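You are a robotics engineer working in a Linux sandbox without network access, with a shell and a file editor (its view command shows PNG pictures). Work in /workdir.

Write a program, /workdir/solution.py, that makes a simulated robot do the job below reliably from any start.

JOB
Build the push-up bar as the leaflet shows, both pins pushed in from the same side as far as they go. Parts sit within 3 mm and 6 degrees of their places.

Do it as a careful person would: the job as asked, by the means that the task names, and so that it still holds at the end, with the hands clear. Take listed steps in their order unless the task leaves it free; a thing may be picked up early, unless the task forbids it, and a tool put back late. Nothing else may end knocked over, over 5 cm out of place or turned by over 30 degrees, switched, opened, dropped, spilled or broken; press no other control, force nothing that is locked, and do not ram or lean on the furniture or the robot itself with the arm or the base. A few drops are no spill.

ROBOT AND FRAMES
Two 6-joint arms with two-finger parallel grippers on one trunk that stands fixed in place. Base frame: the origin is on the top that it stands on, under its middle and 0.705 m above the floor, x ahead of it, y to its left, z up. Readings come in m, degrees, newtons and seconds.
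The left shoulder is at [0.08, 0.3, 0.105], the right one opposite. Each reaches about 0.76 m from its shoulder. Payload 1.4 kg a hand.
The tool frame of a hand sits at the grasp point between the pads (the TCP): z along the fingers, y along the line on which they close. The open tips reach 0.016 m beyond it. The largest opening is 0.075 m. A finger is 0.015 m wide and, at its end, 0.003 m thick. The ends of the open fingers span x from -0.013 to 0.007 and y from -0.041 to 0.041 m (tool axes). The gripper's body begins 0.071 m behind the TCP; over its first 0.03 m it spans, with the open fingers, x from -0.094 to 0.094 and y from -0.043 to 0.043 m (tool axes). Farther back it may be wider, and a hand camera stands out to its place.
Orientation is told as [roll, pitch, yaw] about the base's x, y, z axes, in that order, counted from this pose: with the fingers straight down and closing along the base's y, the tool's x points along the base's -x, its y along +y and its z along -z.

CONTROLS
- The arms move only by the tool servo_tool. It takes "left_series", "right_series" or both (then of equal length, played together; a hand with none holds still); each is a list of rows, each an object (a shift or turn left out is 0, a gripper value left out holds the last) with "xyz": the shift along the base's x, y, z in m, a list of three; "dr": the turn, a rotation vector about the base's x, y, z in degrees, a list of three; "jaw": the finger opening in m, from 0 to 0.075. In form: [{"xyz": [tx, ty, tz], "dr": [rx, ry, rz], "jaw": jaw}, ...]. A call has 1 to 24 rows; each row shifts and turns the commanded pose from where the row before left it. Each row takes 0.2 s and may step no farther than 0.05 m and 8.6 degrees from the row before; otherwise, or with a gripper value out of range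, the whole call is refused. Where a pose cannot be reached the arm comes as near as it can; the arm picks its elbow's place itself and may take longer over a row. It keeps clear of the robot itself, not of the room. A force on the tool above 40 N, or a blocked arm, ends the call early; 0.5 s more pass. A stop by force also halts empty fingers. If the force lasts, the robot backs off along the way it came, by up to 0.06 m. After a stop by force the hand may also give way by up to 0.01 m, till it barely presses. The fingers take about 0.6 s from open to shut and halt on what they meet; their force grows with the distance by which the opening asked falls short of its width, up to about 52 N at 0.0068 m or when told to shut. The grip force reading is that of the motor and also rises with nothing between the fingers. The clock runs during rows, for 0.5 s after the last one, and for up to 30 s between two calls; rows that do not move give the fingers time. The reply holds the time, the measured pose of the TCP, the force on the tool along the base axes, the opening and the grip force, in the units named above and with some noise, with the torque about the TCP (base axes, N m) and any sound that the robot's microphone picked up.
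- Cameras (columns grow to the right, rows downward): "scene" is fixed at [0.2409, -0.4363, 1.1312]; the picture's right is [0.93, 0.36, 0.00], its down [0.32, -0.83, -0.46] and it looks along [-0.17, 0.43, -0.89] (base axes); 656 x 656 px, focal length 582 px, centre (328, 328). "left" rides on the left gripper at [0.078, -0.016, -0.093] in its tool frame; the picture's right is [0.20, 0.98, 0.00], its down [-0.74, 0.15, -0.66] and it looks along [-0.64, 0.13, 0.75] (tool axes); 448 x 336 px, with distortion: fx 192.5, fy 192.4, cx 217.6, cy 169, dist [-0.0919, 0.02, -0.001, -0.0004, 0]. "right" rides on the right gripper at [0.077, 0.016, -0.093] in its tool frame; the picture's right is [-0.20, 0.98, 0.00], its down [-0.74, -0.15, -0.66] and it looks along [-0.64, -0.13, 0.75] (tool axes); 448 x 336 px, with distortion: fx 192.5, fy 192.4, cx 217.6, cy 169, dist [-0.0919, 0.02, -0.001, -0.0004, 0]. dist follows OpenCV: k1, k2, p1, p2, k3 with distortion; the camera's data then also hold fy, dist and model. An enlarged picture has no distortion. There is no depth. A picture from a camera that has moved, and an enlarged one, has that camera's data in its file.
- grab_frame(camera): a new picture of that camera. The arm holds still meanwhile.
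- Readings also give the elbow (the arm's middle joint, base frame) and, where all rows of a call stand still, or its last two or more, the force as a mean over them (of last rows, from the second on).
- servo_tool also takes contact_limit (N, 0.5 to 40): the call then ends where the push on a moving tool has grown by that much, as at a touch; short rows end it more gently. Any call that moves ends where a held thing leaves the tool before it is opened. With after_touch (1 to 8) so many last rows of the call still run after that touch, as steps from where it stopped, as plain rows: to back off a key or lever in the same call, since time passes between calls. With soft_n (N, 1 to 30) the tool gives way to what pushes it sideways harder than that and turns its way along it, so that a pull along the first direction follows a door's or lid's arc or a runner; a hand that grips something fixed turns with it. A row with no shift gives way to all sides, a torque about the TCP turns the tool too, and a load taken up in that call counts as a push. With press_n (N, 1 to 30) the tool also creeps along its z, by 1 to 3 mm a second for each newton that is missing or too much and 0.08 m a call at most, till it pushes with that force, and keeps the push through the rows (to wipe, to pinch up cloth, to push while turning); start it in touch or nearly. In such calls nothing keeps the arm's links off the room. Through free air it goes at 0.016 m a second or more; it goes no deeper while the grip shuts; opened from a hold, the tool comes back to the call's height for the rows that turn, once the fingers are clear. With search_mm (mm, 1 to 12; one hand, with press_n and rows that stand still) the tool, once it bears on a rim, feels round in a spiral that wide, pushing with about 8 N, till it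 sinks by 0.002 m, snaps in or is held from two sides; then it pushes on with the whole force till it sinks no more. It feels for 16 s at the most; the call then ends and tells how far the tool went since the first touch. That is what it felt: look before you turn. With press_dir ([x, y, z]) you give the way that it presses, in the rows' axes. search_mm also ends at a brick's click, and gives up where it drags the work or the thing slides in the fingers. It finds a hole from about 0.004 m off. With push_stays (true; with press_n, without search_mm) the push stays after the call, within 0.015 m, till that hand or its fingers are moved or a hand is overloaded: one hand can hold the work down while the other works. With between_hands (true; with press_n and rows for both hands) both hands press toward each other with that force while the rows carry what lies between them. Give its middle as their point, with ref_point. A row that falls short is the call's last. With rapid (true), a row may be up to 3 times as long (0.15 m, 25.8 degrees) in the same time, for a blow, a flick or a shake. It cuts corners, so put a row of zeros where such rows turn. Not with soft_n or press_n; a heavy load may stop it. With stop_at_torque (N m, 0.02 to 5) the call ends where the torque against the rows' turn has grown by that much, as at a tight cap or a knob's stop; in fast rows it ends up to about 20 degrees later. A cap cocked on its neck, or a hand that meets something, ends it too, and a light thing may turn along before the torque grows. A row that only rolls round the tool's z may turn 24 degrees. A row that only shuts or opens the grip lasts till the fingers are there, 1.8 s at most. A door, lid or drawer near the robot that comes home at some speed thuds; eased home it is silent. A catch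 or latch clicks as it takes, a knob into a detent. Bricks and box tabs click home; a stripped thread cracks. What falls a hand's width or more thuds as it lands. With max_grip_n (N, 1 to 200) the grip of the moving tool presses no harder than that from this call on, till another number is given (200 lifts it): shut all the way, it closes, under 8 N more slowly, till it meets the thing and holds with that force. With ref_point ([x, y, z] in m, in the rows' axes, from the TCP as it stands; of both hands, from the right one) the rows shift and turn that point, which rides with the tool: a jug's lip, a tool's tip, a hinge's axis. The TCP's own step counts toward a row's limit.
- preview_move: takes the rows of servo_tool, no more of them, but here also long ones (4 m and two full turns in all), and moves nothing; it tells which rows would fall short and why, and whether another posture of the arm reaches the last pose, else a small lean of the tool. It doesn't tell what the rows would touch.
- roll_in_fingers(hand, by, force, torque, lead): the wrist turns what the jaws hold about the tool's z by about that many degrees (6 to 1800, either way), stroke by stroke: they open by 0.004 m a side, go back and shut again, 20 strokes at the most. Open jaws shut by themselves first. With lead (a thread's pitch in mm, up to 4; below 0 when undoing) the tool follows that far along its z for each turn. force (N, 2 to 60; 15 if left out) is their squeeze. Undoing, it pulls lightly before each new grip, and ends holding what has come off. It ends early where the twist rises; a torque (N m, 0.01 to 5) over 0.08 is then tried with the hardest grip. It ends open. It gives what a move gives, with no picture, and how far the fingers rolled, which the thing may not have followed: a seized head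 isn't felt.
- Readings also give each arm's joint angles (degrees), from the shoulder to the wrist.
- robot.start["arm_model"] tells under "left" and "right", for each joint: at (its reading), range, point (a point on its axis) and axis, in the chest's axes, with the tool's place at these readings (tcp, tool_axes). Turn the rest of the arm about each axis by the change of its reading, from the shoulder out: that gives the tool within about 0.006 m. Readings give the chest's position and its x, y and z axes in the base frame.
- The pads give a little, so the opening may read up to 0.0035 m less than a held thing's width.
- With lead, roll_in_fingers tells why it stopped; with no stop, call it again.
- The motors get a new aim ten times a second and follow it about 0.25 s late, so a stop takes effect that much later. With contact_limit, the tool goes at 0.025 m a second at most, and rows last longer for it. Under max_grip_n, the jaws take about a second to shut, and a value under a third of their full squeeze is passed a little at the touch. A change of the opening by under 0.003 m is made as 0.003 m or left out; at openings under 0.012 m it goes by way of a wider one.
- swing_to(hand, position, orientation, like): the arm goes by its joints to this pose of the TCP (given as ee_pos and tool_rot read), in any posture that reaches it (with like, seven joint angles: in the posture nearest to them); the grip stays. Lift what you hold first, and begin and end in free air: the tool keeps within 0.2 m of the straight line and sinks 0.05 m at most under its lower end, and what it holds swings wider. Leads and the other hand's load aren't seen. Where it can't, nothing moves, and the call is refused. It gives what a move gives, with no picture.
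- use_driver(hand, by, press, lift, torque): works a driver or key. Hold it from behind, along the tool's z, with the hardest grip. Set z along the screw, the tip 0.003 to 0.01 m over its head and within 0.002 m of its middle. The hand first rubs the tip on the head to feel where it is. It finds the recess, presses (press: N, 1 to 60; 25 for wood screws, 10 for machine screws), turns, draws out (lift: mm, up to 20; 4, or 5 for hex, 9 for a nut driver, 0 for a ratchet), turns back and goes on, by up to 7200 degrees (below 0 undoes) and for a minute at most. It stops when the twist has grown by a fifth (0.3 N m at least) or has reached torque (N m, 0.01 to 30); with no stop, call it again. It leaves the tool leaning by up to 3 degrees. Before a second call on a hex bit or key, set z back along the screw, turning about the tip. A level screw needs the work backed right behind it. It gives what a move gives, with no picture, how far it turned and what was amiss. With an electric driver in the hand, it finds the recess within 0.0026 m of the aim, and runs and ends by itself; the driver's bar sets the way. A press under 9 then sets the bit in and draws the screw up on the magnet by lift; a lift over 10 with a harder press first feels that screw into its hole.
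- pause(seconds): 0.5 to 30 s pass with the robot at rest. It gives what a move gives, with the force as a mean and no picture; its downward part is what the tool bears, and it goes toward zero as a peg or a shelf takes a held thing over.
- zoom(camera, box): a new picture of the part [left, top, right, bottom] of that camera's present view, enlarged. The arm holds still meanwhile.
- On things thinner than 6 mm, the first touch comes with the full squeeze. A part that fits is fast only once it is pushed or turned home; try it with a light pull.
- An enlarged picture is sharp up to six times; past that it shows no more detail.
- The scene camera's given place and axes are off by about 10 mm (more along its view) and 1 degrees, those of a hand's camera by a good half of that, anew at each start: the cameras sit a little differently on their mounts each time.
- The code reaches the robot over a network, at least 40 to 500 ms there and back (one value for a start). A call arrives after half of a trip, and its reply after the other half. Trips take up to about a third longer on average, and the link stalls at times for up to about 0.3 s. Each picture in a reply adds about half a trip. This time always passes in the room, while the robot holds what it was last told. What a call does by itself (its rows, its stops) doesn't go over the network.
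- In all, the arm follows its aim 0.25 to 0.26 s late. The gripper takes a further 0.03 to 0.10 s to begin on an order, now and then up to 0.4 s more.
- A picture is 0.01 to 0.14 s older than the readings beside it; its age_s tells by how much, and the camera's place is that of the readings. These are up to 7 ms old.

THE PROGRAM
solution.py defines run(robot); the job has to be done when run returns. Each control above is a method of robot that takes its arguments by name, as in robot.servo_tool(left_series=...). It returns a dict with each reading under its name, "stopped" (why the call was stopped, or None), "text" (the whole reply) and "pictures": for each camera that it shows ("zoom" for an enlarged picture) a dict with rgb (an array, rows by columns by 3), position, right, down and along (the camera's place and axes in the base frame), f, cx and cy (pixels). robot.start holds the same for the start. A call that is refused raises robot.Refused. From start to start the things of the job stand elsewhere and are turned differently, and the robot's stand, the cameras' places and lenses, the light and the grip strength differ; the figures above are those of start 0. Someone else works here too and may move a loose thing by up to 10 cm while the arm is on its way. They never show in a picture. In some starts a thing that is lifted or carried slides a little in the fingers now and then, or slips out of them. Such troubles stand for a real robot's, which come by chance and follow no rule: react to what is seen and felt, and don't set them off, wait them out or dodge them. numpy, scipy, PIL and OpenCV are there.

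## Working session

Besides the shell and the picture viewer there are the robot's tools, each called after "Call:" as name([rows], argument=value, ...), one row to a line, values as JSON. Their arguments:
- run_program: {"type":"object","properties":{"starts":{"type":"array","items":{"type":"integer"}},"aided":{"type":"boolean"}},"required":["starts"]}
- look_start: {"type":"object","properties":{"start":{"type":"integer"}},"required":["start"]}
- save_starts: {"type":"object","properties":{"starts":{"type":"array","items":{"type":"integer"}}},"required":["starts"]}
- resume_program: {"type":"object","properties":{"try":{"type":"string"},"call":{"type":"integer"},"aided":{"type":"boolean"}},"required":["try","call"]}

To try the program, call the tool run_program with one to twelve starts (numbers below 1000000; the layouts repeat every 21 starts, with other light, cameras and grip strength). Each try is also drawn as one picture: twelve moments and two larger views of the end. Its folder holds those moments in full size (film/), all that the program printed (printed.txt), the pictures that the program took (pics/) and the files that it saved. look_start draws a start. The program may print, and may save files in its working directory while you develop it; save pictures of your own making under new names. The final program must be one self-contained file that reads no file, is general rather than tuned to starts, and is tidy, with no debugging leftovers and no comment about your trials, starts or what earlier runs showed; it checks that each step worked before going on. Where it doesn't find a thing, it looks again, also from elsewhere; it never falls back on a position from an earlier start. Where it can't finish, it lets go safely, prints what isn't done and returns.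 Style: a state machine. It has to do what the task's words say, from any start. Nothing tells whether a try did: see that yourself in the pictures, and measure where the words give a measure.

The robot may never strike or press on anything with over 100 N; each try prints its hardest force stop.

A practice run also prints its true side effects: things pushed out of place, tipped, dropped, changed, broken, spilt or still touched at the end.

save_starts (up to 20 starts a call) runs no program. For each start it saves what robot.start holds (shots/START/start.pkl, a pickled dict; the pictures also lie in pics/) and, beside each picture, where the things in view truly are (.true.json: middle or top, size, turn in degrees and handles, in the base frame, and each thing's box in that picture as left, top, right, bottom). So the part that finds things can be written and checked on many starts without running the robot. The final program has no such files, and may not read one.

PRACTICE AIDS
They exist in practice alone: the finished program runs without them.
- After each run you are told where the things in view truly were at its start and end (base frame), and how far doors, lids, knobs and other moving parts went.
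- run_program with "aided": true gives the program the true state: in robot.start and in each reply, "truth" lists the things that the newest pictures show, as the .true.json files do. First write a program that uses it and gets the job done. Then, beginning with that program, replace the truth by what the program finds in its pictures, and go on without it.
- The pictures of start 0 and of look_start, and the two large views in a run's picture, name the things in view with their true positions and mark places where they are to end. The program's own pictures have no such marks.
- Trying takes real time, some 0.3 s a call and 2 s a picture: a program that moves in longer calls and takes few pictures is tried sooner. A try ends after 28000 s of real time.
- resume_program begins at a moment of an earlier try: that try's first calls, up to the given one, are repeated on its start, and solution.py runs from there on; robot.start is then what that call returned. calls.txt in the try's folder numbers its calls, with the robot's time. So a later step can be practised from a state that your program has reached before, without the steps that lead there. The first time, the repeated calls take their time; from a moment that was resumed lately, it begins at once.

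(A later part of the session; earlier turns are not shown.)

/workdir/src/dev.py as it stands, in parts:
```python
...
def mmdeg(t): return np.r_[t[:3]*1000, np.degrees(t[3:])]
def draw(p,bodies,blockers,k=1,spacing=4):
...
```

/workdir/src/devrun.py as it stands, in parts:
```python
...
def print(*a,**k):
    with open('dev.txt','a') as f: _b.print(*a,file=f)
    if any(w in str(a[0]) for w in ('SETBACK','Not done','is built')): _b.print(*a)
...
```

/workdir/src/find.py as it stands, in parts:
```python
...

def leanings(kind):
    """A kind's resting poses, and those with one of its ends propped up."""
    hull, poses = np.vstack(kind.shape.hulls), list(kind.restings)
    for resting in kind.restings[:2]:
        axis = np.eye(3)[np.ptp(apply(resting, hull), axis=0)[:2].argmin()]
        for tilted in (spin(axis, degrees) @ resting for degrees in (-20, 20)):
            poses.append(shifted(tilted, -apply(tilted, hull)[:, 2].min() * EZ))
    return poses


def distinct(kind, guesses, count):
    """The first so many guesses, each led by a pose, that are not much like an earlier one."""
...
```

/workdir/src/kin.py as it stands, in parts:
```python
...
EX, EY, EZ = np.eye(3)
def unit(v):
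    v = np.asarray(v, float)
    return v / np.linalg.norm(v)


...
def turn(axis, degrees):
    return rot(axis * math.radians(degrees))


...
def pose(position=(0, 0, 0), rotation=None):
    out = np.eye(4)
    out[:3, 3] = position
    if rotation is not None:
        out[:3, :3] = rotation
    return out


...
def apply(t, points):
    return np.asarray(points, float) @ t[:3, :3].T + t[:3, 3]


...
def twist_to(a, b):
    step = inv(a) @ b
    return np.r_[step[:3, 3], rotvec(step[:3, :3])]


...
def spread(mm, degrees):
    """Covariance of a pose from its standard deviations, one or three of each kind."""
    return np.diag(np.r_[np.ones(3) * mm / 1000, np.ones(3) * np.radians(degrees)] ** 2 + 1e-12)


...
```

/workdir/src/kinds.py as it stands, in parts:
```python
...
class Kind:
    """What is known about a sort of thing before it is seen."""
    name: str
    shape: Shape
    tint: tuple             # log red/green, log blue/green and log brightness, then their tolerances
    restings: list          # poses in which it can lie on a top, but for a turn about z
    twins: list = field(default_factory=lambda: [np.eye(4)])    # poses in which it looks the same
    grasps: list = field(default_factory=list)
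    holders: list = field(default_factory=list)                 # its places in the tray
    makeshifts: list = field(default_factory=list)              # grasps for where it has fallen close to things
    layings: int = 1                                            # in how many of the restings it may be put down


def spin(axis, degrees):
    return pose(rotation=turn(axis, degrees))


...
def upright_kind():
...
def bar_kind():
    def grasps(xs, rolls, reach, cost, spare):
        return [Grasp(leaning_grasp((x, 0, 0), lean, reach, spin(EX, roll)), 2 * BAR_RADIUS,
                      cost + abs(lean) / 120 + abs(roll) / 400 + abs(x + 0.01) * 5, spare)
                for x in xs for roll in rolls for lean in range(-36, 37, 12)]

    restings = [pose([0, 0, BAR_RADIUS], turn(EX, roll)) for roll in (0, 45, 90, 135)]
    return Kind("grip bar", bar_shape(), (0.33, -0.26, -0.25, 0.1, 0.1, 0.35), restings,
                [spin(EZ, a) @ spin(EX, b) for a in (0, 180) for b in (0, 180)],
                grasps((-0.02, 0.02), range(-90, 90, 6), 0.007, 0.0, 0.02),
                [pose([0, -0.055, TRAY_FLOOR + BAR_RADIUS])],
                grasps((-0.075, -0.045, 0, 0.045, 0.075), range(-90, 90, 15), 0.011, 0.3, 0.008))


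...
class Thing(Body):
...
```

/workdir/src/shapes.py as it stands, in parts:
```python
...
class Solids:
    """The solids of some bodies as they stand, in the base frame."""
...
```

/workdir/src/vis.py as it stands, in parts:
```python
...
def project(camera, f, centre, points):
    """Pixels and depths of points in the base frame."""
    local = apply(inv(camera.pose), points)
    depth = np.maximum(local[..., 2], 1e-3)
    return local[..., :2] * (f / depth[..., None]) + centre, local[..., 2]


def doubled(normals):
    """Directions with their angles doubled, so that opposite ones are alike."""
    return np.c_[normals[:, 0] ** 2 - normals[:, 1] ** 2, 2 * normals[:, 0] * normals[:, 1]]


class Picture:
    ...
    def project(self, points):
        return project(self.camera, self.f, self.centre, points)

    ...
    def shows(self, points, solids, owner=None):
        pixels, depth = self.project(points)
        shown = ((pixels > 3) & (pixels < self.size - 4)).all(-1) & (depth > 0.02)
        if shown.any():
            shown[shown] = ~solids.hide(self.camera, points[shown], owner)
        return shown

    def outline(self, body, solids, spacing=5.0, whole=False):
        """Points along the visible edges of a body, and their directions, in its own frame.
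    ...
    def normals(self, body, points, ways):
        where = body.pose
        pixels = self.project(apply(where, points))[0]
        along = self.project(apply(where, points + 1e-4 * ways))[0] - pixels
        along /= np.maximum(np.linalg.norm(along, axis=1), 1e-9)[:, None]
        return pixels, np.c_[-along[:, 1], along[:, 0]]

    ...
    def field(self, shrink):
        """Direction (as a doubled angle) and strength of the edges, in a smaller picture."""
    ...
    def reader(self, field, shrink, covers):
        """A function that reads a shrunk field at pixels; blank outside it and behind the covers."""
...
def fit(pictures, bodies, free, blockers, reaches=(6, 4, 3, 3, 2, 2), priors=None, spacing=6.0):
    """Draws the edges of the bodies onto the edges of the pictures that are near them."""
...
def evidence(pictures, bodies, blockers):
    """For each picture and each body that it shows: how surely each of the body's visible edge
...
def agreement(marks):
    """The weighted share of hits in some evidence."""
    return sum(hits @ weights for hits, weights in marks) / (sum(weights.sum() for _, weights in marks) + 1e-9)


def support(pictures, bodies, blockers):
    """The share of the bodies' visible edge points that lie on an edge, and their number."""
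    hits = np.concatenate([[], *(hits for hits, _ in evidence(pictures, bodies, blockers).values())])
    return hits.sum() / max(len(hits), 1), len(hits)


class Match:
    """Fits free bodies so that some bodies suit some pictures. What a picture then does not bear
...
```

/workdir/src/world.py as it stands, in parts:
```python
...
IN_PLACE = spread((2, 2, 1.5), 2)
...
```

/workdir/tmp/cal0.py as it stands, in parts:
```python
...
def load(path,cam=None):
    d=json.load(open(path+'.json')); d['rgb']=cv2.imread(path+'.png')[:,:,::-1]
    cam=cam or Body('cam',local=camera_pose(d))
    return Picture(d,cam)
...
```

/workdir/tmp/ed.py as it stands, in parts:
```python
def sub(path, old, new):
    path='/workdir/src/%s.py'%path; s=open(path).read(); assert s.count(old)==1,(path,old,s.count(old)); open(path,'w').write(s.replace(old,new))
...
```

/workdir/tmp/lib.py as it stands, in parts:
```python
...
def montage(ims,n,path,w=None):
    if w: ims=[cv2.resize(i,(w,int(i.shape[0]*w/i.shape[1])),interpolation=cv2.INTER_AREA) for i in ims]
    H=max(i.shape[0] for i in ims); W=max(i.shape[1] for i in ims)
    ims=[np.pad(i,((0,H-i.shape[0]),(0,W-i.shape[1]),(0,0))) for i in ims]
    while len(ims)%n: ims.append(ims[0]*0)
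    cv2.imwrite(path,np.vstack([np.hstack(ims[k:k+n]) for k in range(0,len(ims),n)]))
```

```bash
cd /workdir; ls -la --time-style=full-iso runs/024*/dev.txt | cut -c30-; for d in runs/*; do n=$(ls $d/pics 2>/dev/null | wc -l); [ $n -gt 0 ] && echo $d $n; done; ls shots | head -30; ls shots/0 shots/0/* | head; df -h . | tail -1; du -sh runs; cat src/dev.py; cat tmp/rp.py tmp/d2.py
```

```text
6 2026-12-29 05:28:48.112991006 +0000 runs/024_start15/dev.txt
1 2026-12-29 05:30:35.796711808 +0000 runs/024_start16/dev.txt
4 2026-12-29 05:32:56.830709616 +0000 runs/024_start19/dev.txt
7 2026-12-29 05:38:24.198770735 +0000 runs/024_start21/dev.txt
5 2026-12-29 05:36:49.011407491 +0000 runs/024_start23/dev.txt
4 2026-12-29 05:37:49.565014203 +0000 runs/024_start26/dev.txt
8 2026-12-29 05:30:40.401923112 +0000 runs/024_start27/dev.txt
1 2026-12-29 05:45:40.894741843 +0000 runs/024_start39/dev.txt
runs/002_start1 1
0
1
10
11
12
13
14
15
16
17
18
19
2
3
4
5
6
7
8
9
shots/0/start.pkl

shots/0:
pics
start.pkl

shots/0/pics:
000_left.json
000_left.png
000_left.true.json
/dev/vda        252G  6.4G   75G   8% /
3.5G	runs

# ---------------------------------------------------------------- dev helpers
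import pickle as _pickle, time as _time, traceback as _tb
np.set_printoptions(precision=2, suppress=True, linewidth=200)
class Rec:
    """records every call"""
    def __init__(self, robot):
        self._r = robot; self.start = robot.start; self.Refused = robot.Refused; self.log = [("start", {}, self._strip(robot.start))]
    def _strip(self, r):
        out = dict(r)
        out["pictures"] = {k: {a: b for a, b in p.items() if a != "rgb"} for k, p in r.get("pictures", {}).items()}
        return out
    def __getattr__(self, name):
        if name.startswith('__'): raise AttributeError(name)
        def f(**kw):
            try:
                r = getattr(self._r, name)(**kw)
            except self.Refused as e:
                self.log.append((name, kw, {"refused": str(e)})); raise
            self.log.append((name, kw, self._strip(r)))
            return r
        return f
    def save(self):
        _pickle.dump(self.log, open("log.pkl", "wb"))
def truth(r, name):
    return [o for o in r["truth"] if o["name"] == name]
def tool_frame(yaw, lean=0.0, side=0.0):
    return turn(EZ, yaw) @ turn(EY, -lean) @ turn(EX, side) @ TOOL_DOWN
def mmdeg(t): return np.r_[t[:3]*1000, np.degrees(t[3:])]
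def draw(p,bodies,blockers,k=1,spacing=4):
    im=cv2.resize(np.ascontiguousarray(p.rgb[:,:,::-1]),None,fx=k,fy=k,interpolation=cv2.INTER_CUBIC); so=Solids(blockers)
    for b in bodies:
        pts,ways=p.outline(b,so,spacing)
        if not len(pts): continue
        px,n=p.normals(b,pts,ways); off,c=p.edges_near(px,n,3)
        for (u,v),o,cc in zip(px,off,c):
            cv2.circle(im,(int(round(((u+.5)*k-.5)*16)),int(round(((v+.5)*k-.5)*16))),14,(0,255,0) if abs(o)<1.2 and cc>FAINT else (255,0,255),-1,cv2.LINE_AA,4)
    return im
"""replay helpers"""
exec(open('/workdir/tmp/lib.py').read())
import types
_m=types.ModuleType('_sol'); sys.modules['_sol']=_m
for _k,_v in list(globals().items()):
    if isinstance(_v,type): setattr(_m,_k,_v)
class Replay:
    class Refused(Exception): pass
    def __init__(self,run,at=0):
        self.dir=glob.glob('runs/%03d_*'%run)[0] if isinstance(run,int) else run
        self.log=pickle.load(open(self.dir+'/log.pkl','rb'))
        js=sorted(glob.glob(self.dir+'/pics/*.json')); pool=[(j,json.load(open(j))) for j in js if 'true' not in j]
        self.files={}
        for i,(name,kw,r) in enumerate(self.log):
            for k,p in r.get('pictures',{}).items():
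                for j,d in pool:
                    if j.endswith('_%s.json'%k) and abs(d['f']-p['f'])<.02 and abs(d['cx']-p['cx'])<.02 and np.abs(np.subtract(d['position'],p['position'])).max()<1e-4:
                        self.files[i,k]=j[:-5]+'.png'; pool.remove((j,d)); break
        self.n=at; self.start=self.reply(0)
    def reply(self,i):
        r=dict(self.log[i][2]); r['pictures']={k:dict(p,rgb=cv2.imread(self.files[i,k])[:,:,::-1].copy()) for k,p in r.get('pictures',{}).items() if (i,k) in self.files}
        return r
    def __getattr__(self,name):
        if name.startswith('__'): raise AttributeError(name)
        def f(**kw):
            self.n+=1
            assert self.log[self.n][0]==name,(self.n,self.log[self.n][0],name)
            return self.reply(self.n)
        return f
def load(run,n,base=0):
    """job at checkpoint n of a run, with a replaying robot (base: first call of a resumed run)"""
    rb=Replay(run,n-base)
    class U(pickle.Unpickler):
        def persistent_load(self,i): return rb
    job,state=U(open(sorted(glob.glob(rb.dir+'/ck_%03d_*.pkl'%n))[-1],'rb')).load()
    return job,State[state],rb
exec(open('/workdir/tmp/rp.py').read())
def pic(f,cam):
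    d=json.load(open(f[:-4]+'.json')); d['rgb']=cv2.imread(f)[:,:,::-1].copy(); return Picture(d,cam)
def ck(f):
    class U(pickle.Unpickler):
        def persistent_load(self,i): return None
    return U(open(f,'rb')).load()[0]
CASES=[('022_start9',73,91,160,'019_start9',(398,159,47)),('020_start9',38,51,63,'019_start9',None),('020_start9',66,85,98,'019_start9',None),('020_start9',83,105,118,'019_start9',None),
       ('018_start8',29,40,52,'018_start8',None),('018_start8',47,65,77,'018_start8',None),('018_start18',117,143,160,'018_start18',None)]
ims=[]
for ci in map(int,sys.argv[1:]):
    run,n,ov,last,first,tr=CASES[ci]
    j=ck('runs/%s/ck_%03d_SURVEY.pkl'%(run,n)); w=j.world
    for k,nk in zip([w.parts[i].kind for i in (0,2,3)],(upright_kind(),bar_kind(),pin_kind())): k.holders=nk.holders
    for a in w.arms.values(): a.stands_at(forward(a.hand,j.parking(a)))
    j.at_first=pic('runs/%s/pics/012_scene.png'%first,w.eye); over=pic('runs/%s/pics/%03d_scene.png'%(run,ov),w.eye)
    pool=[pic(f,w.eye) for k in range(ov,last) for f in glob.glob('runs/%s/pics/%03d_zoom.png'%(run,k)) if json.load(open(f[:-4]+'.json'))['position'][2]>.6]
    def zoom(points,arm=None):
        assert arm is None
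        def sc(p):
            px=p.project(points)[0]; return (((px>0)&(px<p.size)).all(1).mean().round(1),p.f)
        return max(pool,key=sc)
    w.zoom=zoom
    t=j.part; t0=time.time()
    leads=fresh_places(over,j.at_first,t,w.covers(t)); print(run,n,t.name,'leads',[(l*1000).round() for l in leads],'%.1fs'%(time.time()-t0))
    _g=World.guesses
    def g(self,*a):
        t1=time.time(); o=_g(self,*a); print('   guesses %.0fs'%(time.time()-t1),[((apply(p,t.shape.middle())*1000).round().tolist(),l) for p,l in o]); return o
    w.guesses=lambda *a:g(w,*a)
    j.park=lambda a:1/0
    try:
        c=j.seek(t,over); print('  ->',(apply(t.pose,t.shape.middle())*1000).round(1),t.pose[:3,2],t.lies,support([c],[t],w.blockers()),tr,'%.0fs'%(time.time()-t0))
        ims.append(draw(c,w.things(),w.blockers()))
    except ZeroDivisionError: print('  NOT FOUND by the scene camera','%.0fs'%(time.time()-t0))
    if ci==0:
        t1=time.time(); 
        try:
            for a in w.arms.values(): a.failures=[]
            p=j.plan(t,j.seats[1]); print(p.rating,p.planner.arm.hand,p.target.name,p.grasp.pose[:3,2],p.grasp.width,time.time()-t1)
        except Setback as e: print(e)
if ims: montage(ims,3,'tmp/g%s.jpg'%sys.argv[1],500)
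```

```bash
cd /workdir; grep -n -B14 -A8 "SETBACK" runs/024_start26/dev.txt | cut -c1-200; cat src/x3.py; sed -n 1,140p src/shapes.py
```

```text
17-ENTER #38 t=63
18-   #41 [l s97/85 u94/218] [s s99/228 u99/35] 0s
19-      short 21.8 aside 1.3 turned 0.4 (-0.2 -1.2) w49.9
20-   #45 [l s98/85 u94/222] [s s99/238 u98/33] dL(-1.3 -1.1 1.4 0.3 -0.1 0.2) 0s
21-      short 17.1 aside 3.9 turned 1.2 (1.2 3.7) w49.9
22-   #49 [l s90/83 u95/217] [s s99/225 u100/34] dL(1.7 0.9 -0.2 0.0 0.2 -0.2) 1s
23-      short 17.2 aside 0.8 turned 0.2 (0.7 -0.4) w49.9
24-   #52 [l s100/75 u95/195] [s s99/224 u97/34] 0s
25-      short 6.5 aside 0.7 turned 0.4 (0.6 -0.3) w49.9
26-PUSH #52 t=79
27-   #54 [l s100/72 u94/187] 0s
28-      short 0.9 aside 0.4 turned 0.2 (0.3 0.2) w49.9
29-RELEASE #54 t=82
30-CHECK #56 t=85
31:  SETBACK #56 Setback the left arm cannot reach there
32-RECOVER #56 t=85
33-SURVEY #56 t=85
34-   [('sole', '(159.1 -44.2 24.0)', 35.4), ('tray', '(409.6 199.4 -0.1)', 49.9)] [True, False, False, False, False] 
35-CHOOSE #66 t=95
36-  plan left upright -> second upright z in part (0.0 0.5 -0.9) 0s
37-FETCH #66 t=95
38-   #71 [l t87/396 u88/177 g84/122 p97/47 p91/39] [s s100/22 t95/577 u92/283 g86/228 p98/56 p97/53] dL(-8.0 0.6 4.1 -0.2 -1.0 0.0) 1s
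39-   #74 [l s93/22 t87/376 u90/171 g86/109 p95/45 p94/39] [s s100/22 t95/575 u92/278 g88/228 p97/56 p97/53] dL(-0.7 -1.7 1.4 0.4 -0.2 0.2) 0s
DEV_SETBACKS=18; MOST_SETBACKS=40
_DROPS={'upright':[None,0.3,None],'grip bar':[0.6,0.3,None],'pin':[0.5,0.7,0.4,None,None,None,0.2,0.9]}
_hover=Job.hover
def _hover2(self,target):
    L=_DROPS[self.part.name]; share=L.pop(0) if L and target.name!='stage' else None
    if share is None: return _hover(self,target)
    arm=self.arm; sw=arm.swing
    def swing(path):
        del arm.swing
        sw(path[:max(1,int(share*len(path)))]); print('   DROP at',_v(1000*self.part.pose[:3,3])); arm.grip(self.grasp.width+0.02); arm.grip(0.0)
        raise Setback('dropped on purpose')
    arm.swing=swing
    try: _hover(self,target)
    finally: arm.__dict__.pop('swing',None)
Job.hover=_hover2
def patch(job,state):
    for a in job.world.arms.values(): a.failures=[]
    return state

# ------------------------------------------------------------------ shapes

def rectangle(length, width):
    return np.array([[-1, -1], [1, -1], [1, 1], [-1, 1]]) * [length / 2, width / 2]


def circle(radius, count=20):
    angles = np.arange(count) * 2 * math.pi / count
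    return radius * np.c_[np.cos(angles), np.sin(angles)]


def rounded(length, width, radius, count=4):
    angles = np.linspace(0, math.pi / 2, count + 1)
    centres = rectangle(length - 2 * radius, width - 2 * radius)
    return np.vstack([c + radius * np.c_[np.cos(angles + k), np.sin(angles + k)]
                      for k, c in zip(np.radians([180, 270, 0, 90]), centres)])


def level(outline, z):
    return np.c_[outline, np.full(len(outline), z)]


def corners(xs, ys, zs):
    return np.array(list(itertools.product(xs, ys, zs)), float)


def rod(a, b, radius):
    """Corners of an eight-sided rod from a to b."""
    across = np.linalg.svd([np.subtract(b, a)])[2][1:]
    return np.vstack([end + circle(radius * 1.05, 8) @ across for end in (a, b)])


class Shape:
    """Edges that can show in a picture, and convex solids that hide or block other things.
    An edge marked as smooth shows only where it is part of the silhouette. The solids hide
    a margin beyond themselves; with gloss, the edges may seem to lie that far off."""

    def __init__(self, margin=-0.0002, gloss=0.0):
        self.margin, self.gloss = margin, gloss
        self.edges, self.solids, self.hulls = np.zeros((0, 13)), [], []

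    def middle(self):
        points = np.vstack(self.hulls)
        return (points.min(0) + points.max(0)) / 2

    def edge(self, a, b, face1, face2, smooth=False):
        stops = np.linspace(a, b, math.ceil(np.linalg.norm(b - a) / 0.025) + 1)
        self.edges = np.vstack([self.edges, *([*p, *q, *face1, *face2, smooth] for p, q in zip(stops, stops[1:]))])

    def solid(self, points):
        planes = ConvexHull(points).equations
        self.solids.append(planes[np.unique(planes.round(6), axis=0, return_index=True)[1]])
        self.hulls.append(np.array(points, float))
        return self

    def prism(self, outline, low, high, frame=np.eye(4), caps=(0, 1), smooth=False):
        """The edges of an anticlockwise outline in the frame's x-y plane, drawn out along its z."""
        ring = [apply(frame, level(outline, z)) for z in (low, high)]
        axis = frame[:3, 2]
        sides = [unit(np.cross(b - a, axis)) for a, b in zip(ring[0], np.roll(ring[0], -1, 0))]
        for i, side in enumerate(sides):
            self.edge(ring[0][i], ring[1][i], sides[i - 1], side, smooth)
            for cap in caps:
                after = ring[cap][(i + 1) % len(sides)]
                self.edge(ring[cap][i], after, side, axis * (2 * cap - 1), smooth)
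        return self

    def block(self, size, low, high, at=(0, 0), caps=(0, 1)):
        outline = rectangle(*size) + at
        self.prism(outline, low, high, caps=caps)
        return self.solid(np.vstack([level(outline, low), level(outline, high)]))

    def lathe(self, profile, frame=np.eye(4), rims=None, count=36):
        """A convex profile of (radius, z), from low to high, turned about the frame's z."""
        rings = [apply(frame, level(circle(r, count), z)) for r, z in profile]
        steps = np.diff([(0, profile[0][1]), *profile, (0, profile[-1][1])], axis=0)
        outward = circle(1, 2 * count)[1::2]
        faces = [level(dz * outward, -dr) @ frame[:3, :3].T / math.hypot(dr, dz) for dr, dz in steps]
        for k, ring in enumerate(rings):
            for i in range(count):
                self.edge(ring[i], ring[(i + 1) % count], faces[k][i], faces[k + 1][i],
                          rims is not None and k not in rims)
                if k:
                    self.edge(rings[k - 1][i], ring[i], faces[k][i - 1], faces[k][i], True)
        return self.solid(np.vstack([ring[::2] for ring in rings]))

    def loft(self, sections):
        """The silhouette of a body through four-cornered sections; the first is its tip."""
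        for k, (a, b) in enumerate(zip(sections, sections[1:])):
            middle, faces = (a.mean(0) + b.mean(0)) / 2, []
            for i, j in zip(range(4), (1, 2, 3, 0)):
                face = unit(np.cross(a[j] - b[i], b[j] - a[i]))
                faces.append(face * np.sign(face @ ((a[i] + a[j] + b[i] + b[j]) / 4 - middle)))
            for i in range(4):
                self.edge(a[i], b[i], faces[i - 1], faces[i], True)
                if k == 0:
                    self.edge(a[i], a[(i + 1) % 4], faces[i], EZ, True)
            self.solid(np.vstack([a, b]))
        return self

    def opening(self, outline, frame):
        """The rim of a hole in the face whose outward normal is the frame's z."""
        ring = apply(frame, level(outline, 0))
        for a, b in zip(ring, np.roll(ring, -1, 0)):
            self.edge(a, b, frame[:3, 2], frame[:3, 2])
        return self


class Body:
    """A thing or camera, placed relative to its parent (none: the base frame)."""

    def __init__(self, name, shape=None, local=None, parent=None):
        self.name, self.shape, self.parent = name, shape, parent
        self.local = np.eye(4) if local is None else local

    @property
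    def pose(self):
        return self.local if self.parent is None else self.parent.pose @ self.local

    def place(self, where, parent=None):
        self.parent = parent
        self.local = where if parent is None else inv(parent.pose) @ where

    def chain(self):
        return [self] + (self.parent.chain() if self.parent else [])

    def cloud(self):
        return apply(self.pose, np.vstack(self.shape.hulls))


class Solids:
    """The solids of some bodies as they stand, in the base frame."""

    def __init__(self, bodies):
        self.planes, self.owners, balls = [], [], []
        for body in bodies:
            where = body.pose
            for planes, hull in zip(body.shape.solids, body.shape.hulls):
                normals = planes[:, :3] @ where[:3, :3].T
```

```bash
cd /workdir; python - <<'E'
import pickle
for run,a,b in (('024_start26',50,60),('024_start21',110,116),('024_start19',101,105)):
    log=pickle.load(open('runs/%s/log.pkl'%run,'rb'))
    for i in range(a,b):
        n,kw,r=log[i]
        print(run,i,n,{k:(len(v) if k.endswith('series') else v) for k,v in kw.items()},r.get('left_joint angles'),r.get('left_ee_pos'),r.get('left_grip_width'),r.get('stopped'),r.get('clock'))
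E
cat tmp/lib.py tmp/ed.py
```

```text
024_start26 50 servo_tool {'left_series': 5} [92.0, 30.7, 0.0, 63.7, 72.9, 78.3, -53.3] [0.0459, -0.1312, 0.1289] 0.0499 None 79.4
024_start26 51 zoom {'camera': 'left', 'box': [66, 0, 384, 238]} None None None None None
024_start26 52 zoom {'camera': 'scene', 'box': [207, 311, 357, 461]} None None None None None
024_start26 53 servo_tool {'left_series': 6} [92.0, 29.7, 0.0, 66.6, 70.6, 78.1, -53.2] [0.0454, -0.1303, 0.1235] 0.0499 None 82.2
024_start26 54 zoom {'camera': 'left', 'box': [61, 0, 391, 248]} None None None None None
024_start26 55 servo_tool {'left_series': 3} [91.9, 29.7, 0.0, 66.6, 70.7, 78.1, -53.2] [0.0459, -0.13, 0.1232] 0.0499 None 83.9
024_start26 56 servo_tool {'left_series': 1} [91.9, 29.7, 0.0, 66.6, 70.7, 78.1, -53.2] [0.0461, -0.1295, 0.1232] 0.0698 None 85.0
024_start26 57 servo_tool {'left_series': 24} [-7.3, -6.8, 0.0, 79.6, 69.9, 85.5, -21.0] [0.3756, 0.3432, 0.2804] 0.0698 None 90.6
024_start26 58 servo_tool {'left_series': 18} [-70.3, -16.2, 0.0, 89.7, 69.3, 90.2, 0.0] [0.1519, 0.5588, 0.2679] 0.0698 None 94.9
024_start26 59 grab_frame {'camera': 'scene'} None None None None None
024_start21 110 servo_tool {'left_series': 5} [23.1, 32.8, 0.0, 83.0, 62.1, 105.5, 55.9] [0.4263, 0.1537, 0.0297] 0.0564 None 179.4
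024_start21 111 servo_tool {'left_series': 1} [23.1, 32.8, 0.0, 83.0, 62.0, 105.5, 55.8] [0.4261, 0.1539, 0.0294] 0.0348 None 181.2
024_start21 112 servo_tool {'left_series': 8} [23.1, 32.7, 0.0, 76.5, 70.2, 105.5, 55.8] [0.4242, 0.1552, 0.0592] 0.0348 None 183.6
024_start21 113 servo_tool {'left_series': 24} [44.8, 18.3, 0.0, 73.3, 73.8, 95.8, 4.7] [0.3298, 0.0504, 0.166] 0.0 stopped in row 12 (left hand): the held thing left the tool; the commanded pose is now the measured one 187.4
024_start21 114 swing_to {'hand': 'left', 'position': [0.3298, 0.0504, 0.166], 'orientation': [4.5, -15.0, -40.0]} [44.8, 18.3, 0.0, 73.3, 73.8, 95.8, 4.7] [0.33, 0.0506, 0.1659] 0.0 None 188.4
024_start21 115 servo_tool {'left_series': 1} [44.8, 18.3, 0.0, 73.3, 73.8, 95.8, 4.7] [0.3302, 0.0508, 0.1659] 0.0556 None 189.9
024_start19 101 servo_tool {'left_series': 5} [4.1, 43.9, 0.0, 67.5, 63.4, 82.6, 43.7] [0.4979, 0.2166, 0.025] 0.0564 None 134.9
024_start19 102 servo_tool {'left_series': 1} [4.2, 43.9, 0.0, 67.5, 63.2, 82.6, 43.7] [0.4986, 0.2165, 0.025] 0.0348 None 136.4
024_start19 103 servo_tool {'left_series': 8} [4.2, 44.1, 0.0, 58.8, 71.7, 82.4, 44.0] [0.5014, 0.2153, 0.0614] 0.0 stopped in row 8 (left hand): the held thing left the tool; the commanded pose is now the measured one 138.4
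024_start19 104 swing_to {'hand': 'left', 'position': [0.5014, 0.2153, 0.0614], 'orientation': [-9.2, 1.4, 39.3]} [4.1, 44.1, 0.0, 58.8, 71.6, 82.3, 44.0] [0.5017, 0.2157, 0.0616] 0.0 None 139.2
import os,json,pickle,glob,sys,time
os.chdir('/workdir')
exec(''.join(open('src/%s.py'%n).read() for n in 'head kin shapes kinds vis find arm world plan job dev'.split() if os.path.exists('src/%s.py'%n)))
def montage(ims,n,path,w=None):
    if w: ims=[cv2.resize(i,(w,int(i.shape[0]*w/i.shape[1])),interpolation=cv2.INTER_AREA) for i in ims]
    H=max(i.shape[0] for i in ims); W=max(i.shape[1] for i in ims)
    ims=[np.pad(i,((0,H-i.shape[0]),(0,W-i.shape[1]),(0,0))) for i in ims]
    while len(ims)%n: ims.append(ims[0]*0)
    cv2.imwrite(path,np.vstack([np.hstack(ims[k:k+n]) for k in range(0,len(ims),n)]))
def sub(path, old, new):
    path='/workdir/src/%s.py'%path; s=open(path).read(); assert s.count(old)==1,(path,old,s.count(old)); open(path,'w').write(s.replace(old,new))
def cut(path,a,b,new):
    path='/workdir/src/%s.py'%path; s=open(path).read(); i=s.index(a); j=s.index(b,i) if b else len(s); open(path,'w').write(s[:i]+new+s[j:])
```

```bash
cd /workdir; sed -n 140,296p src/shapes.py; cat src/head.py
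```

```text
                normals = planes[:, :3] @ where[:3, :3].T
                self.planes.append(np.c_[normals, planes[:, 3] - normals @ where[:3, 3]])
                self.owners.append(body)
                middle = hull.mean(0)
                balls.append([*apply(where, middle), np.linalg.norm(hull - middle, axis=1).max()])
        self.balls, self.stack = np.array(balls), np.vstack(self.planes)
        self.firsts = np.cumsum([0] + [len(planes) for planes in self.planes[:-1]])

    def distance(self, points):
        """At least how far each point is from the nearest solid."""
        heights = self.stack[:, :3] @ points.T + self.stack[:, 3:]
        return np.maximum.reduceat(heights, self.firsts).min(0)

    def hide(self, camera, points, owner=None):
        """Which points of the owner lie behind or in a solid, seen from the camera."""
        eye, hidden = camera.pose[:3, 3], np.zeros(len(points), bool)
        rays, centres = points - eye, self.balls[:, :3] - eye
        lengths, along = np.maximum((rays * rays).sum(1), 1e-12), centres @ rays.T
        share = np.clip(along / lengths, 0, 1)
        apart = (centres * centres).sum(1)[:, None] - 2 * share * along + share * share * lengths
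        close = apart < (self.balls[:, 3:] + 0.005) ** 2
        for k in np.flatnonzero(close.any(1)):
            near, planes, body = np.flatnonzero(close[k] & ~hidden), self.planes[k], self.owners[k]
            if body is not camera and len(near):
                margin = -0.0002 if body is owner else body.shape.margin
                height = planes[:, :3] @ eye + planes[:, 3] - margin
                slope = rays[near] @ planes[:, :3].T
                cut = -height / np.where(np.abs(slope) < 1e-12, 1e-12, slope)
                enter = np.where(slope < -1e-12, cut, 0).max(1)
                leave = np.where(slope >= -1e-12, cut, 1).min(1)
                hidden[near] = np.maximum(enter, 0) < np.minimum(leave, 1)
        return hidden


# ------------------------------------------------------- things of the job

ALONG_X = pose(rotation=np.array([EY, EZ, EX]).T)
SOLE_HEIGHT, SOCKET_X, TENON = 0.024, 0.105, 0.016
UPRIGHT_HALF, UPRIGHT_TOP, HOLE_Z = 0.025, 0.1, 0.078
BAR_RADIUS, PIN_RADIUS, PIN_HEAD, PIN_SHAFT = 0.018, 0.009, 0.018, 0.056
TRAY_FLOOR, RACK_TOP, RACK_XS, PIN_HOLDER_XS = 0.004, 0.02, (-0.105, -0.035), (0.04, 0.105)
SOCKET = rectangle(0.021, 0.031)


def facing_y(side, y, x, z):
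    return pose([x, side * y, z], turn(EX, -90 * side))


def sole_shape():
    """Origin in the middle of the top face. It stands on low feet."""
    shape = Shape().block((0.27, 0.1), 0.003 - SOLE_HEIGHT, 0)
    for end in (-1, 1):
        shape.opening(SOCKET, pose([end * SOCKET_X, 0, 0]))
    return shape


def socket_shape():
    return Shape().opening(SOCKET, np.eye(4)).solid(np.vstack([level(SOCKET, z) for z in (-TENON, 0)]))


def upright_shape():
    """Origin in the middle of the shoulder, the slot along x."""
    half, xs = 0.0249, (-0.0149, 0.0149)
    cheek = [(half, 0.0942), (0.0221, 0.0998), (0.011, 0.0998), (0.0075, 0.0942), (0.0075, 0.0602)]
    outline = np.array([(-half, 0), (half, 0), *cheek, *[(-y, z) for y, z in cheek[::-1]]])
    shape = Shape().prism(outline, *xs, ALONG_X).solid(corners(xs, (-half, half), (0, 0.0602)))
    for side in (-1, 1):
        section = cheek[:4] + [(0.0075, 0.05), (half, 0.05)]
        shape.solid([[x, side * y, z] for x in xs for y, z in section])
        shape.opening(circle(0.0048), facing_y(side, half, 0, HOLE_Z))
    return shape.block((0.0198, 0.0298), -TENON, 0, caps=(0,))


def bar_shape():
    """Origin in the middle, the length along x, the holes along y."""
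    shape = Shape().lathe([(0.0179, -0.0886), (0.0179, 0.0886)], ALONG_X)
    for end in (-1, 1):
        shape.block((0.031, 0.0135), -BAR_RADIUS, BAR_RADIUS, at=(end * 0.1045, 0))
        for side in (-1, 1):
            shape.opening(circle(0.0053), facing_y(side, 0.00675, end * SOCKET_X, 0))
    return shape


def pin_shape():
    """Origin under the head, the shaft along -z."""
    head = [(0.008, 0), (PIN_RADIUS, 0.001), (PIN_RADIUS, PIN_HEAD - 0.002), (0.007, PIN_HEAD)]
    shaft = [(0.0016, -PIN_SHAFT), (0.004, 0.0024 - PIN_SHAFT), (0.004, 0)]
    return Shape(gloss=0.0006).lathe(head, rims=(1, 2)).lathe(shaft, rims=(1,))


def tray_shape():
    """Origin on the table under the middle; with the rack, the pin holders and the bar's clips."""
    shape = Shape().prism(rounded(0.3002, 0.2206, 0.0215), 0.003, 0.0104, smooth=True)
    shape.solid(corners((-0.14, 0.14), (-0.1, 0.1), (0, TRAY_FLOOR)))
    shape.block((0.12, 0.054), TRAY_FLOOR, RACK_TOP, at=(-0.07, 0.055))
    for x in RACK_XS:
        shape.opening(rectangle(0.022, 0.032), pose([x, 0.055, RACK_TOP]))
    for x in PIN_HOLDER_XS:
        shape.lathe([(0.012, TRAY_FLOOR), (0.012, 0.028)], pose([x, 0.055, 0]))
        shape.opening(circle(0.0068), pose([x, 0.055, 0.028]))
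    for s in (-1, 1):
        shape.solid(corners((-0.135, 0.135), (s * 0.105, s * 0.109), (0.003, 0.01)))
        shape.solid(corners((s * 0.145, s * 0.149), (-0.095, 0.095), (0.003, 0.01)))
        for y in (-0.0655, -0.0445):
            shape.solid(corners((s * 0.097, s * 0.113), (y - 0.003, y + 0.003), (TRAY_FLOOR, 0.018)))
    return shape


# ----------------------------------------------------------- robot's shape

def stand_shape():
    """The arms' base plates and the camera pole, in the base frame."""
    shape = Shape(margin=0.003)
    for hand in SIDE:
        plate = rounded(0.07, 0.2, 0.007, 1) + arm_foot(hand)[:2]
        shape.prism(plate, 0, 0.002, smooth=True)
    shape.solid(rod((0, 0, 0), (0, 0, 0.045), 0.052)).solid(rod((0, 0, 0), (0, 0, 0.1), 0.036))
    return shape.solid(rod((0, 0, 0), (0, 0, 0.8), 0.021)).solid(rod((0, 0, 0.7), (0, 0, 0.85), 0.06))


def link_shapes():
    """Foot, upper arm, forearm and wrist link, each in the frame that links() gives."""
    sets = [
        [rod((0, 0, 0.003), (0, 0, 0.07), 0.038), rod((0.02, -0.04, 0.105), (0.02, 0.04, 0.105), 0.04)],
        [corners((-0.035, 0.035), (-0.04, 0.04), (0, UPPER_ARM + 0.04))],
        [corners((-0.04, 0.07), (-0.045, 0.045), (-0.03, 0.09)),
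         corners((0.05, FOREARM + 0.03), (-0.033, 0.033), (0.03, 0.09))],
        [corners((-0.03, 0.035), (-0.035, 0.035), (-0.06, 0.03)),
         rod((0.03, 0, -WRIST_LINK), (0.085, 0, -WRIST_LINK), 0.03)],
    ]
    shapes = [Shape(margin=0.012) for _ in sets]
    for shape, solids in zip(shapes, sets):
        for points in solids:
            shape.solid(points)
    return shapes


def palm_shape():
    shape = Shape(margin=0.005).solid(corners((-0.094, 0.012), (-0.043, 0.043), (-0.09, -0.06)))
    shape.solid(rod((-0.044, 0, -0.085), (-0.044, 0, -0.18), 0.03))
    return shape.solid(rod((-0.02, 0, -0.125), (0.06, 0, -0.12), 0.008))


def finger_sections(side):
    """Cross sections of a finger from its tip back, with its pad in the plane y = 0."""
    table = [(0.016, 0.0057, -0.0047, 0.0029, 0.0026), (0.0, 0.0068, -0.0184, 0.0047, 0.006),
             (-0.02, 0.0085, -0.0316, 0.0087, 0.0118), (-0.04, 0.0089, -0.0453, 0.0168, 0.02),
             (-0.052, 0.01, -0.092, 0.028, 0.028), (-0.07, 0.01, -0.092, 0.032, 0.032)]
    return np.array([[(front, 0, z), (front, side * thick, z), (back, side * stout, z), (back, 0, z)]
                     for z, front, back, thick, stout in table])


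def finger_shape(side):
    sections = finger_sections(side)
    shape = Shape(margin=0.002).loft(sections[:4])
    return shape.solid(np.vstack(sections[3:5])).solid(np.vstack(sections[4:]))

"""Builds the push-up bar: two uprights into the sole, the grip bar into their forks,
then both locking pins from one side.

Every thing has a model whose edges are fitted to the pictures of the scene camera and the
hand cameras. A planner picks grasps that the arm can reach both where a part lies and where
it belongs. The state machine at the end of the file works through the leaflet's steps.
"""
import contextlib
import enum
import itertools
import math
from dataclasses import dataclass, field, replace

import cv2
import numpy as np
from scipy.linalg import block_diag
from scipy.spatial import ConvexHull
from scipy.spatial.transform import Rotation


class Setback(Exception):
    """A step has not gone as planned. The less another try can mend it, the more it weighs."""

    def __init__(self, text, weight=1):
        super().__init__(text)
        self.weight = weight
```

```bash
cd /workdir; mkdir -p old/src_024; cp src/*.py old/src_024/; python - <<'E'
exec(open('tmp/ed.py').read())
sub('kinds',"""    layings: int = 1                                            # in how many of the restings it may be put down
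""","""    layings: int = 1                                            # in how many of the restings it may be put down
    rolls: bool = False                                         # whether it is round about its x but for its ends
""")
sub('kinds',"range(-90, 90, 15), 0.011, 0.3, 0.008))","range(-90, 90, 15), 0.011, 0.3, 0.008), rolls=True)")
sub('find',"def leanings(kind):",'''def unroll(pictures, part, blockers):
    """The long sides of a round part tell neither how it is rolled nor where it lies along them.
    Sweeps through both, for where its ends suit the pictures best. Returns whether that has moved it."""
    def merit():
        return agreement(evidence(pictures, [part], blockers).values())

    was, best, others = part.local, (merit() + 0.05, part.local), Solids([b for b in blockers if b is not part])
    if not part.kind.rolls or best[0] > 0.9:
        return False
    shifts, guesses = np.outer(np.arange(-0.06, 0.06, 0.001), EX), []
    readers = [picture.reader(picture.field(3), 3, []) for picture in pictures]
    for roll in range(0, 180, 9):
        part.local, score = was @ spin(EX, roll), np.zeros(len(shifts))
        for picture, read in zip(pictures, readers):
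            points, ways = picture.outline(part, Solids([part]), whole=True)
            ends = np.abs(points[:, 0]) > 0.7 * part.shape.edges[:, 0].max()
            moved = apply(part.pose, points[ends] + shifts[:, None])
            votes = read(picture.project(moved)[0]) * doubled(picture.normals(part, points, ways)[1])[ends]
            score += ((votes.sum(-1) - 0.1) * picture.shows(moved, others)).sum(1)
        guesses.append((score.max(), part.local @ pose(shifts[score.argmax()])))
    for part.local, in distinct(part.kind, [guess[1:] for guess in sorted(guesses, key=lambda guess: -guess[0])], 3):
        fit(pictures, [part], {part: spread((3, 1, 1), (6, 1, 1))}, blockers, (4, 3, 2, 2))
        best = max(best, (merit(), part.local), key=lambda item: item[0])
    part.local = best[1]
    return part.local is not was


def leanings(kind):''')
E
cat > tmp/u1.py <<'E'
exec(open('/workdir/tmp/rp.py').read())
class U(pickle.Unpickler):
    def persistent_load(self,i): return None
j=U(open('runs/024_start21/ck_010_SURVEY.pkl','rb')).load()[0]; w=j.world
log=pickle.load(open('runs/024_start21/log.pkl','rb'))
im=cv2.imread('runs/024_start21/find_129.jpg'); b,g,r=[im[...,k].astype(int) for k in range(3)]
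m=(((g-np.maximum(r,b))>12)|((np.minimum(r,b)-g)>22)).astype(np.uint8)
im=cv2.inpaint(im,cv2.dilate(m,np.ones((3,3),np.uint8)),2,cv2.INPAINT_TELEA)
for n in range(123,130): print(n,log[n][1])
bar=Thing(bar_kind()); 
for n in range(126,130):
    d=dict(log[n][2]['pictures']['zoom'],rgb=im[:,:,::-1].copy()); p=Picture(d,w.eye)
    a,b=[(lambda r:w.eye.pose[:3,3]+r*(z-w.eye.pose[2,3])/r[2])(w.eye.pose[:3,:3]@np.r_[(np.array(px)*656/900-p.centre)/p.f,1]) for px,z in (((707,468),0.018),((300,434),0.018))]
    print(n,a,b)
n=int(sys.argv[1]); p=Picture(dict(log[n][2]['pictures']['zoom'],rgb=im[:,:,::-1].copy()),w.eye)
a,b=[(lambda r:w.eye.pose[:3,3]+r*(z-w.eye.pose[2,3])/r[2])(w.eye.pose[:3,:3]@np.r_[(np.array(px)*656/900-p.centre)/p.f,1]) for px,z in (((707,468),0.018),((300,434),0.018))]
x=unit(a-b); bar.local=pose(a-0.0886*x,turn(EZ,math.degrees(math.atan2(x[1],x[0])))@turn(EX,45))
up=Thing(upright_kind(),pose([0.249,0.019,0.024],turn(EZ,48)))
bl=[bar,up]
Match([p],[up],{up:IN_PLACE},bl)
fit([p],[bar],{bar:spread(2,2)},bl)
ims=[draw(p,bl,bl)]; print(support([p],[bar],bl),agreement(evidence([p],[bar],bl).values()))
t0=time.time(); print(unroll([p],bar,bl),time.time()-t0,bar.pose[:3,3],bar.pose[:3,:3]); print(support([p],[bar],bl),agreement(evidence([p],[bar],bl).values())); ims.append(draw(p,bl,bl))
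montage(ims,2,'tmp/g.jpg')
E
python tmp/u1.py 126
```

```text
123 {'camera': 'scene', 'box': [387, 153, 521, 287]}
124 {'camera': 'scene', 'box': [405, 138, 536, 269]}
125 {'camera': 'scene', 'box': [369, 213, 618, 462]}
126 {'camera': 'scene', 'box': [405, 233, 581, 409]}
127 {'camera': 'scene', 'box': [412, 236, 581, 405]}
128 {'camera': 'scene', 'box': [408, 232, 584, 408]}
129 {'camera': 'scene', 'box': [408, 233, 583, 408]}
126 [ 0.46 -0.01  0.02] [0.33 0.05 0.02]
127 [ 0.47 -0.01  0.02] [0.34 0.05 0.02]
128 [ 0.47 -0.01  0.02] [0.34 0.05 0.02]
129 [ 0.47 -0.01  0.02] [0.34 0.05 0.02]
(np.float64(0.7298444507977945), 198) 0.5376722863490877
False 0.325289249420166 [0.38 0.02 0.02] [[ 0.9   0.31 -0.31]
 [-0.44  0.64 -0.63]
 [-0.    0.7   0.71]]
(np.float64(0.7298444507977945), 198) 0.5376722863490877
```

View /workdir/tmp/g.jpg

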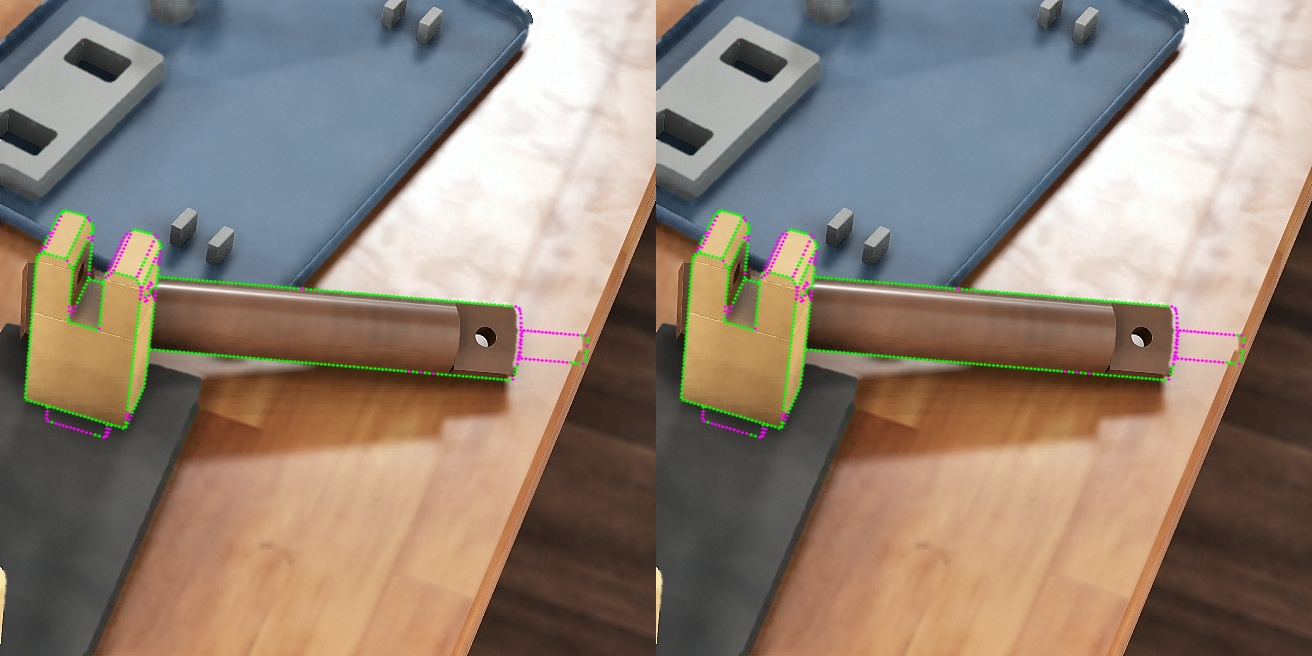

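```bash
cd /workdir; cat >> tmp/u1.py <<'E'
_d=distinct
def distinct(k,g,c):
    o=_d(k,g,c); print([mmdeg(twist_to(w0,x[0])).round() for x in g][:8]); return o
_f=fit
def fit(ps,bs,fr,bl,*a,**k):
    o=_f(ps,bs,fr,bl,*a,**k); print(mmdeg(twist_to(w0,bar.local)),agreement(evidence([p],[bar],bl).values())); ims.append(draw(p,bl,bl)); return o
w0=bar.local; ims=[]
unroll([p],bar,bl); montage(ims,3,'tmp/g.jpg')
E
python tmp/u1.py 126 | tail -5
```

```text
(np.float64(0.7298444507977945), 198) 0.5376722863490877
[array([-30.,   0.,  -0.,  81.,  -0.,  -0.]), array([-30.,   0.,  -0.,  72.,  -0.,  -0.]), array([-30.,   0.,  -0.,  99.,   0.,  -0.]), array([-30.,   0.,  -0.,  63.,  -0.,  -0.]), array([-31.,   0.,   0.,  90.,   0.,  -0.]), array([-30.,   0.,  -0.,  45.,  -0.,  -0.]), array([-57.,   0.,   0.,  54.,  -0.,  -0.]), array([-57.,   0.,   0., 126.,   0.,   0.])]
[-30.37   0.02   0.18  79.55   0.05   0.01] 0.5799053612063384
[-30.34   0.03   0.17  97.68   0.07   0.03] 0.5639574353655885
[-30.23   0.02   0.26  60.27  -0.06  -0.04] 0.5496403448602921
```

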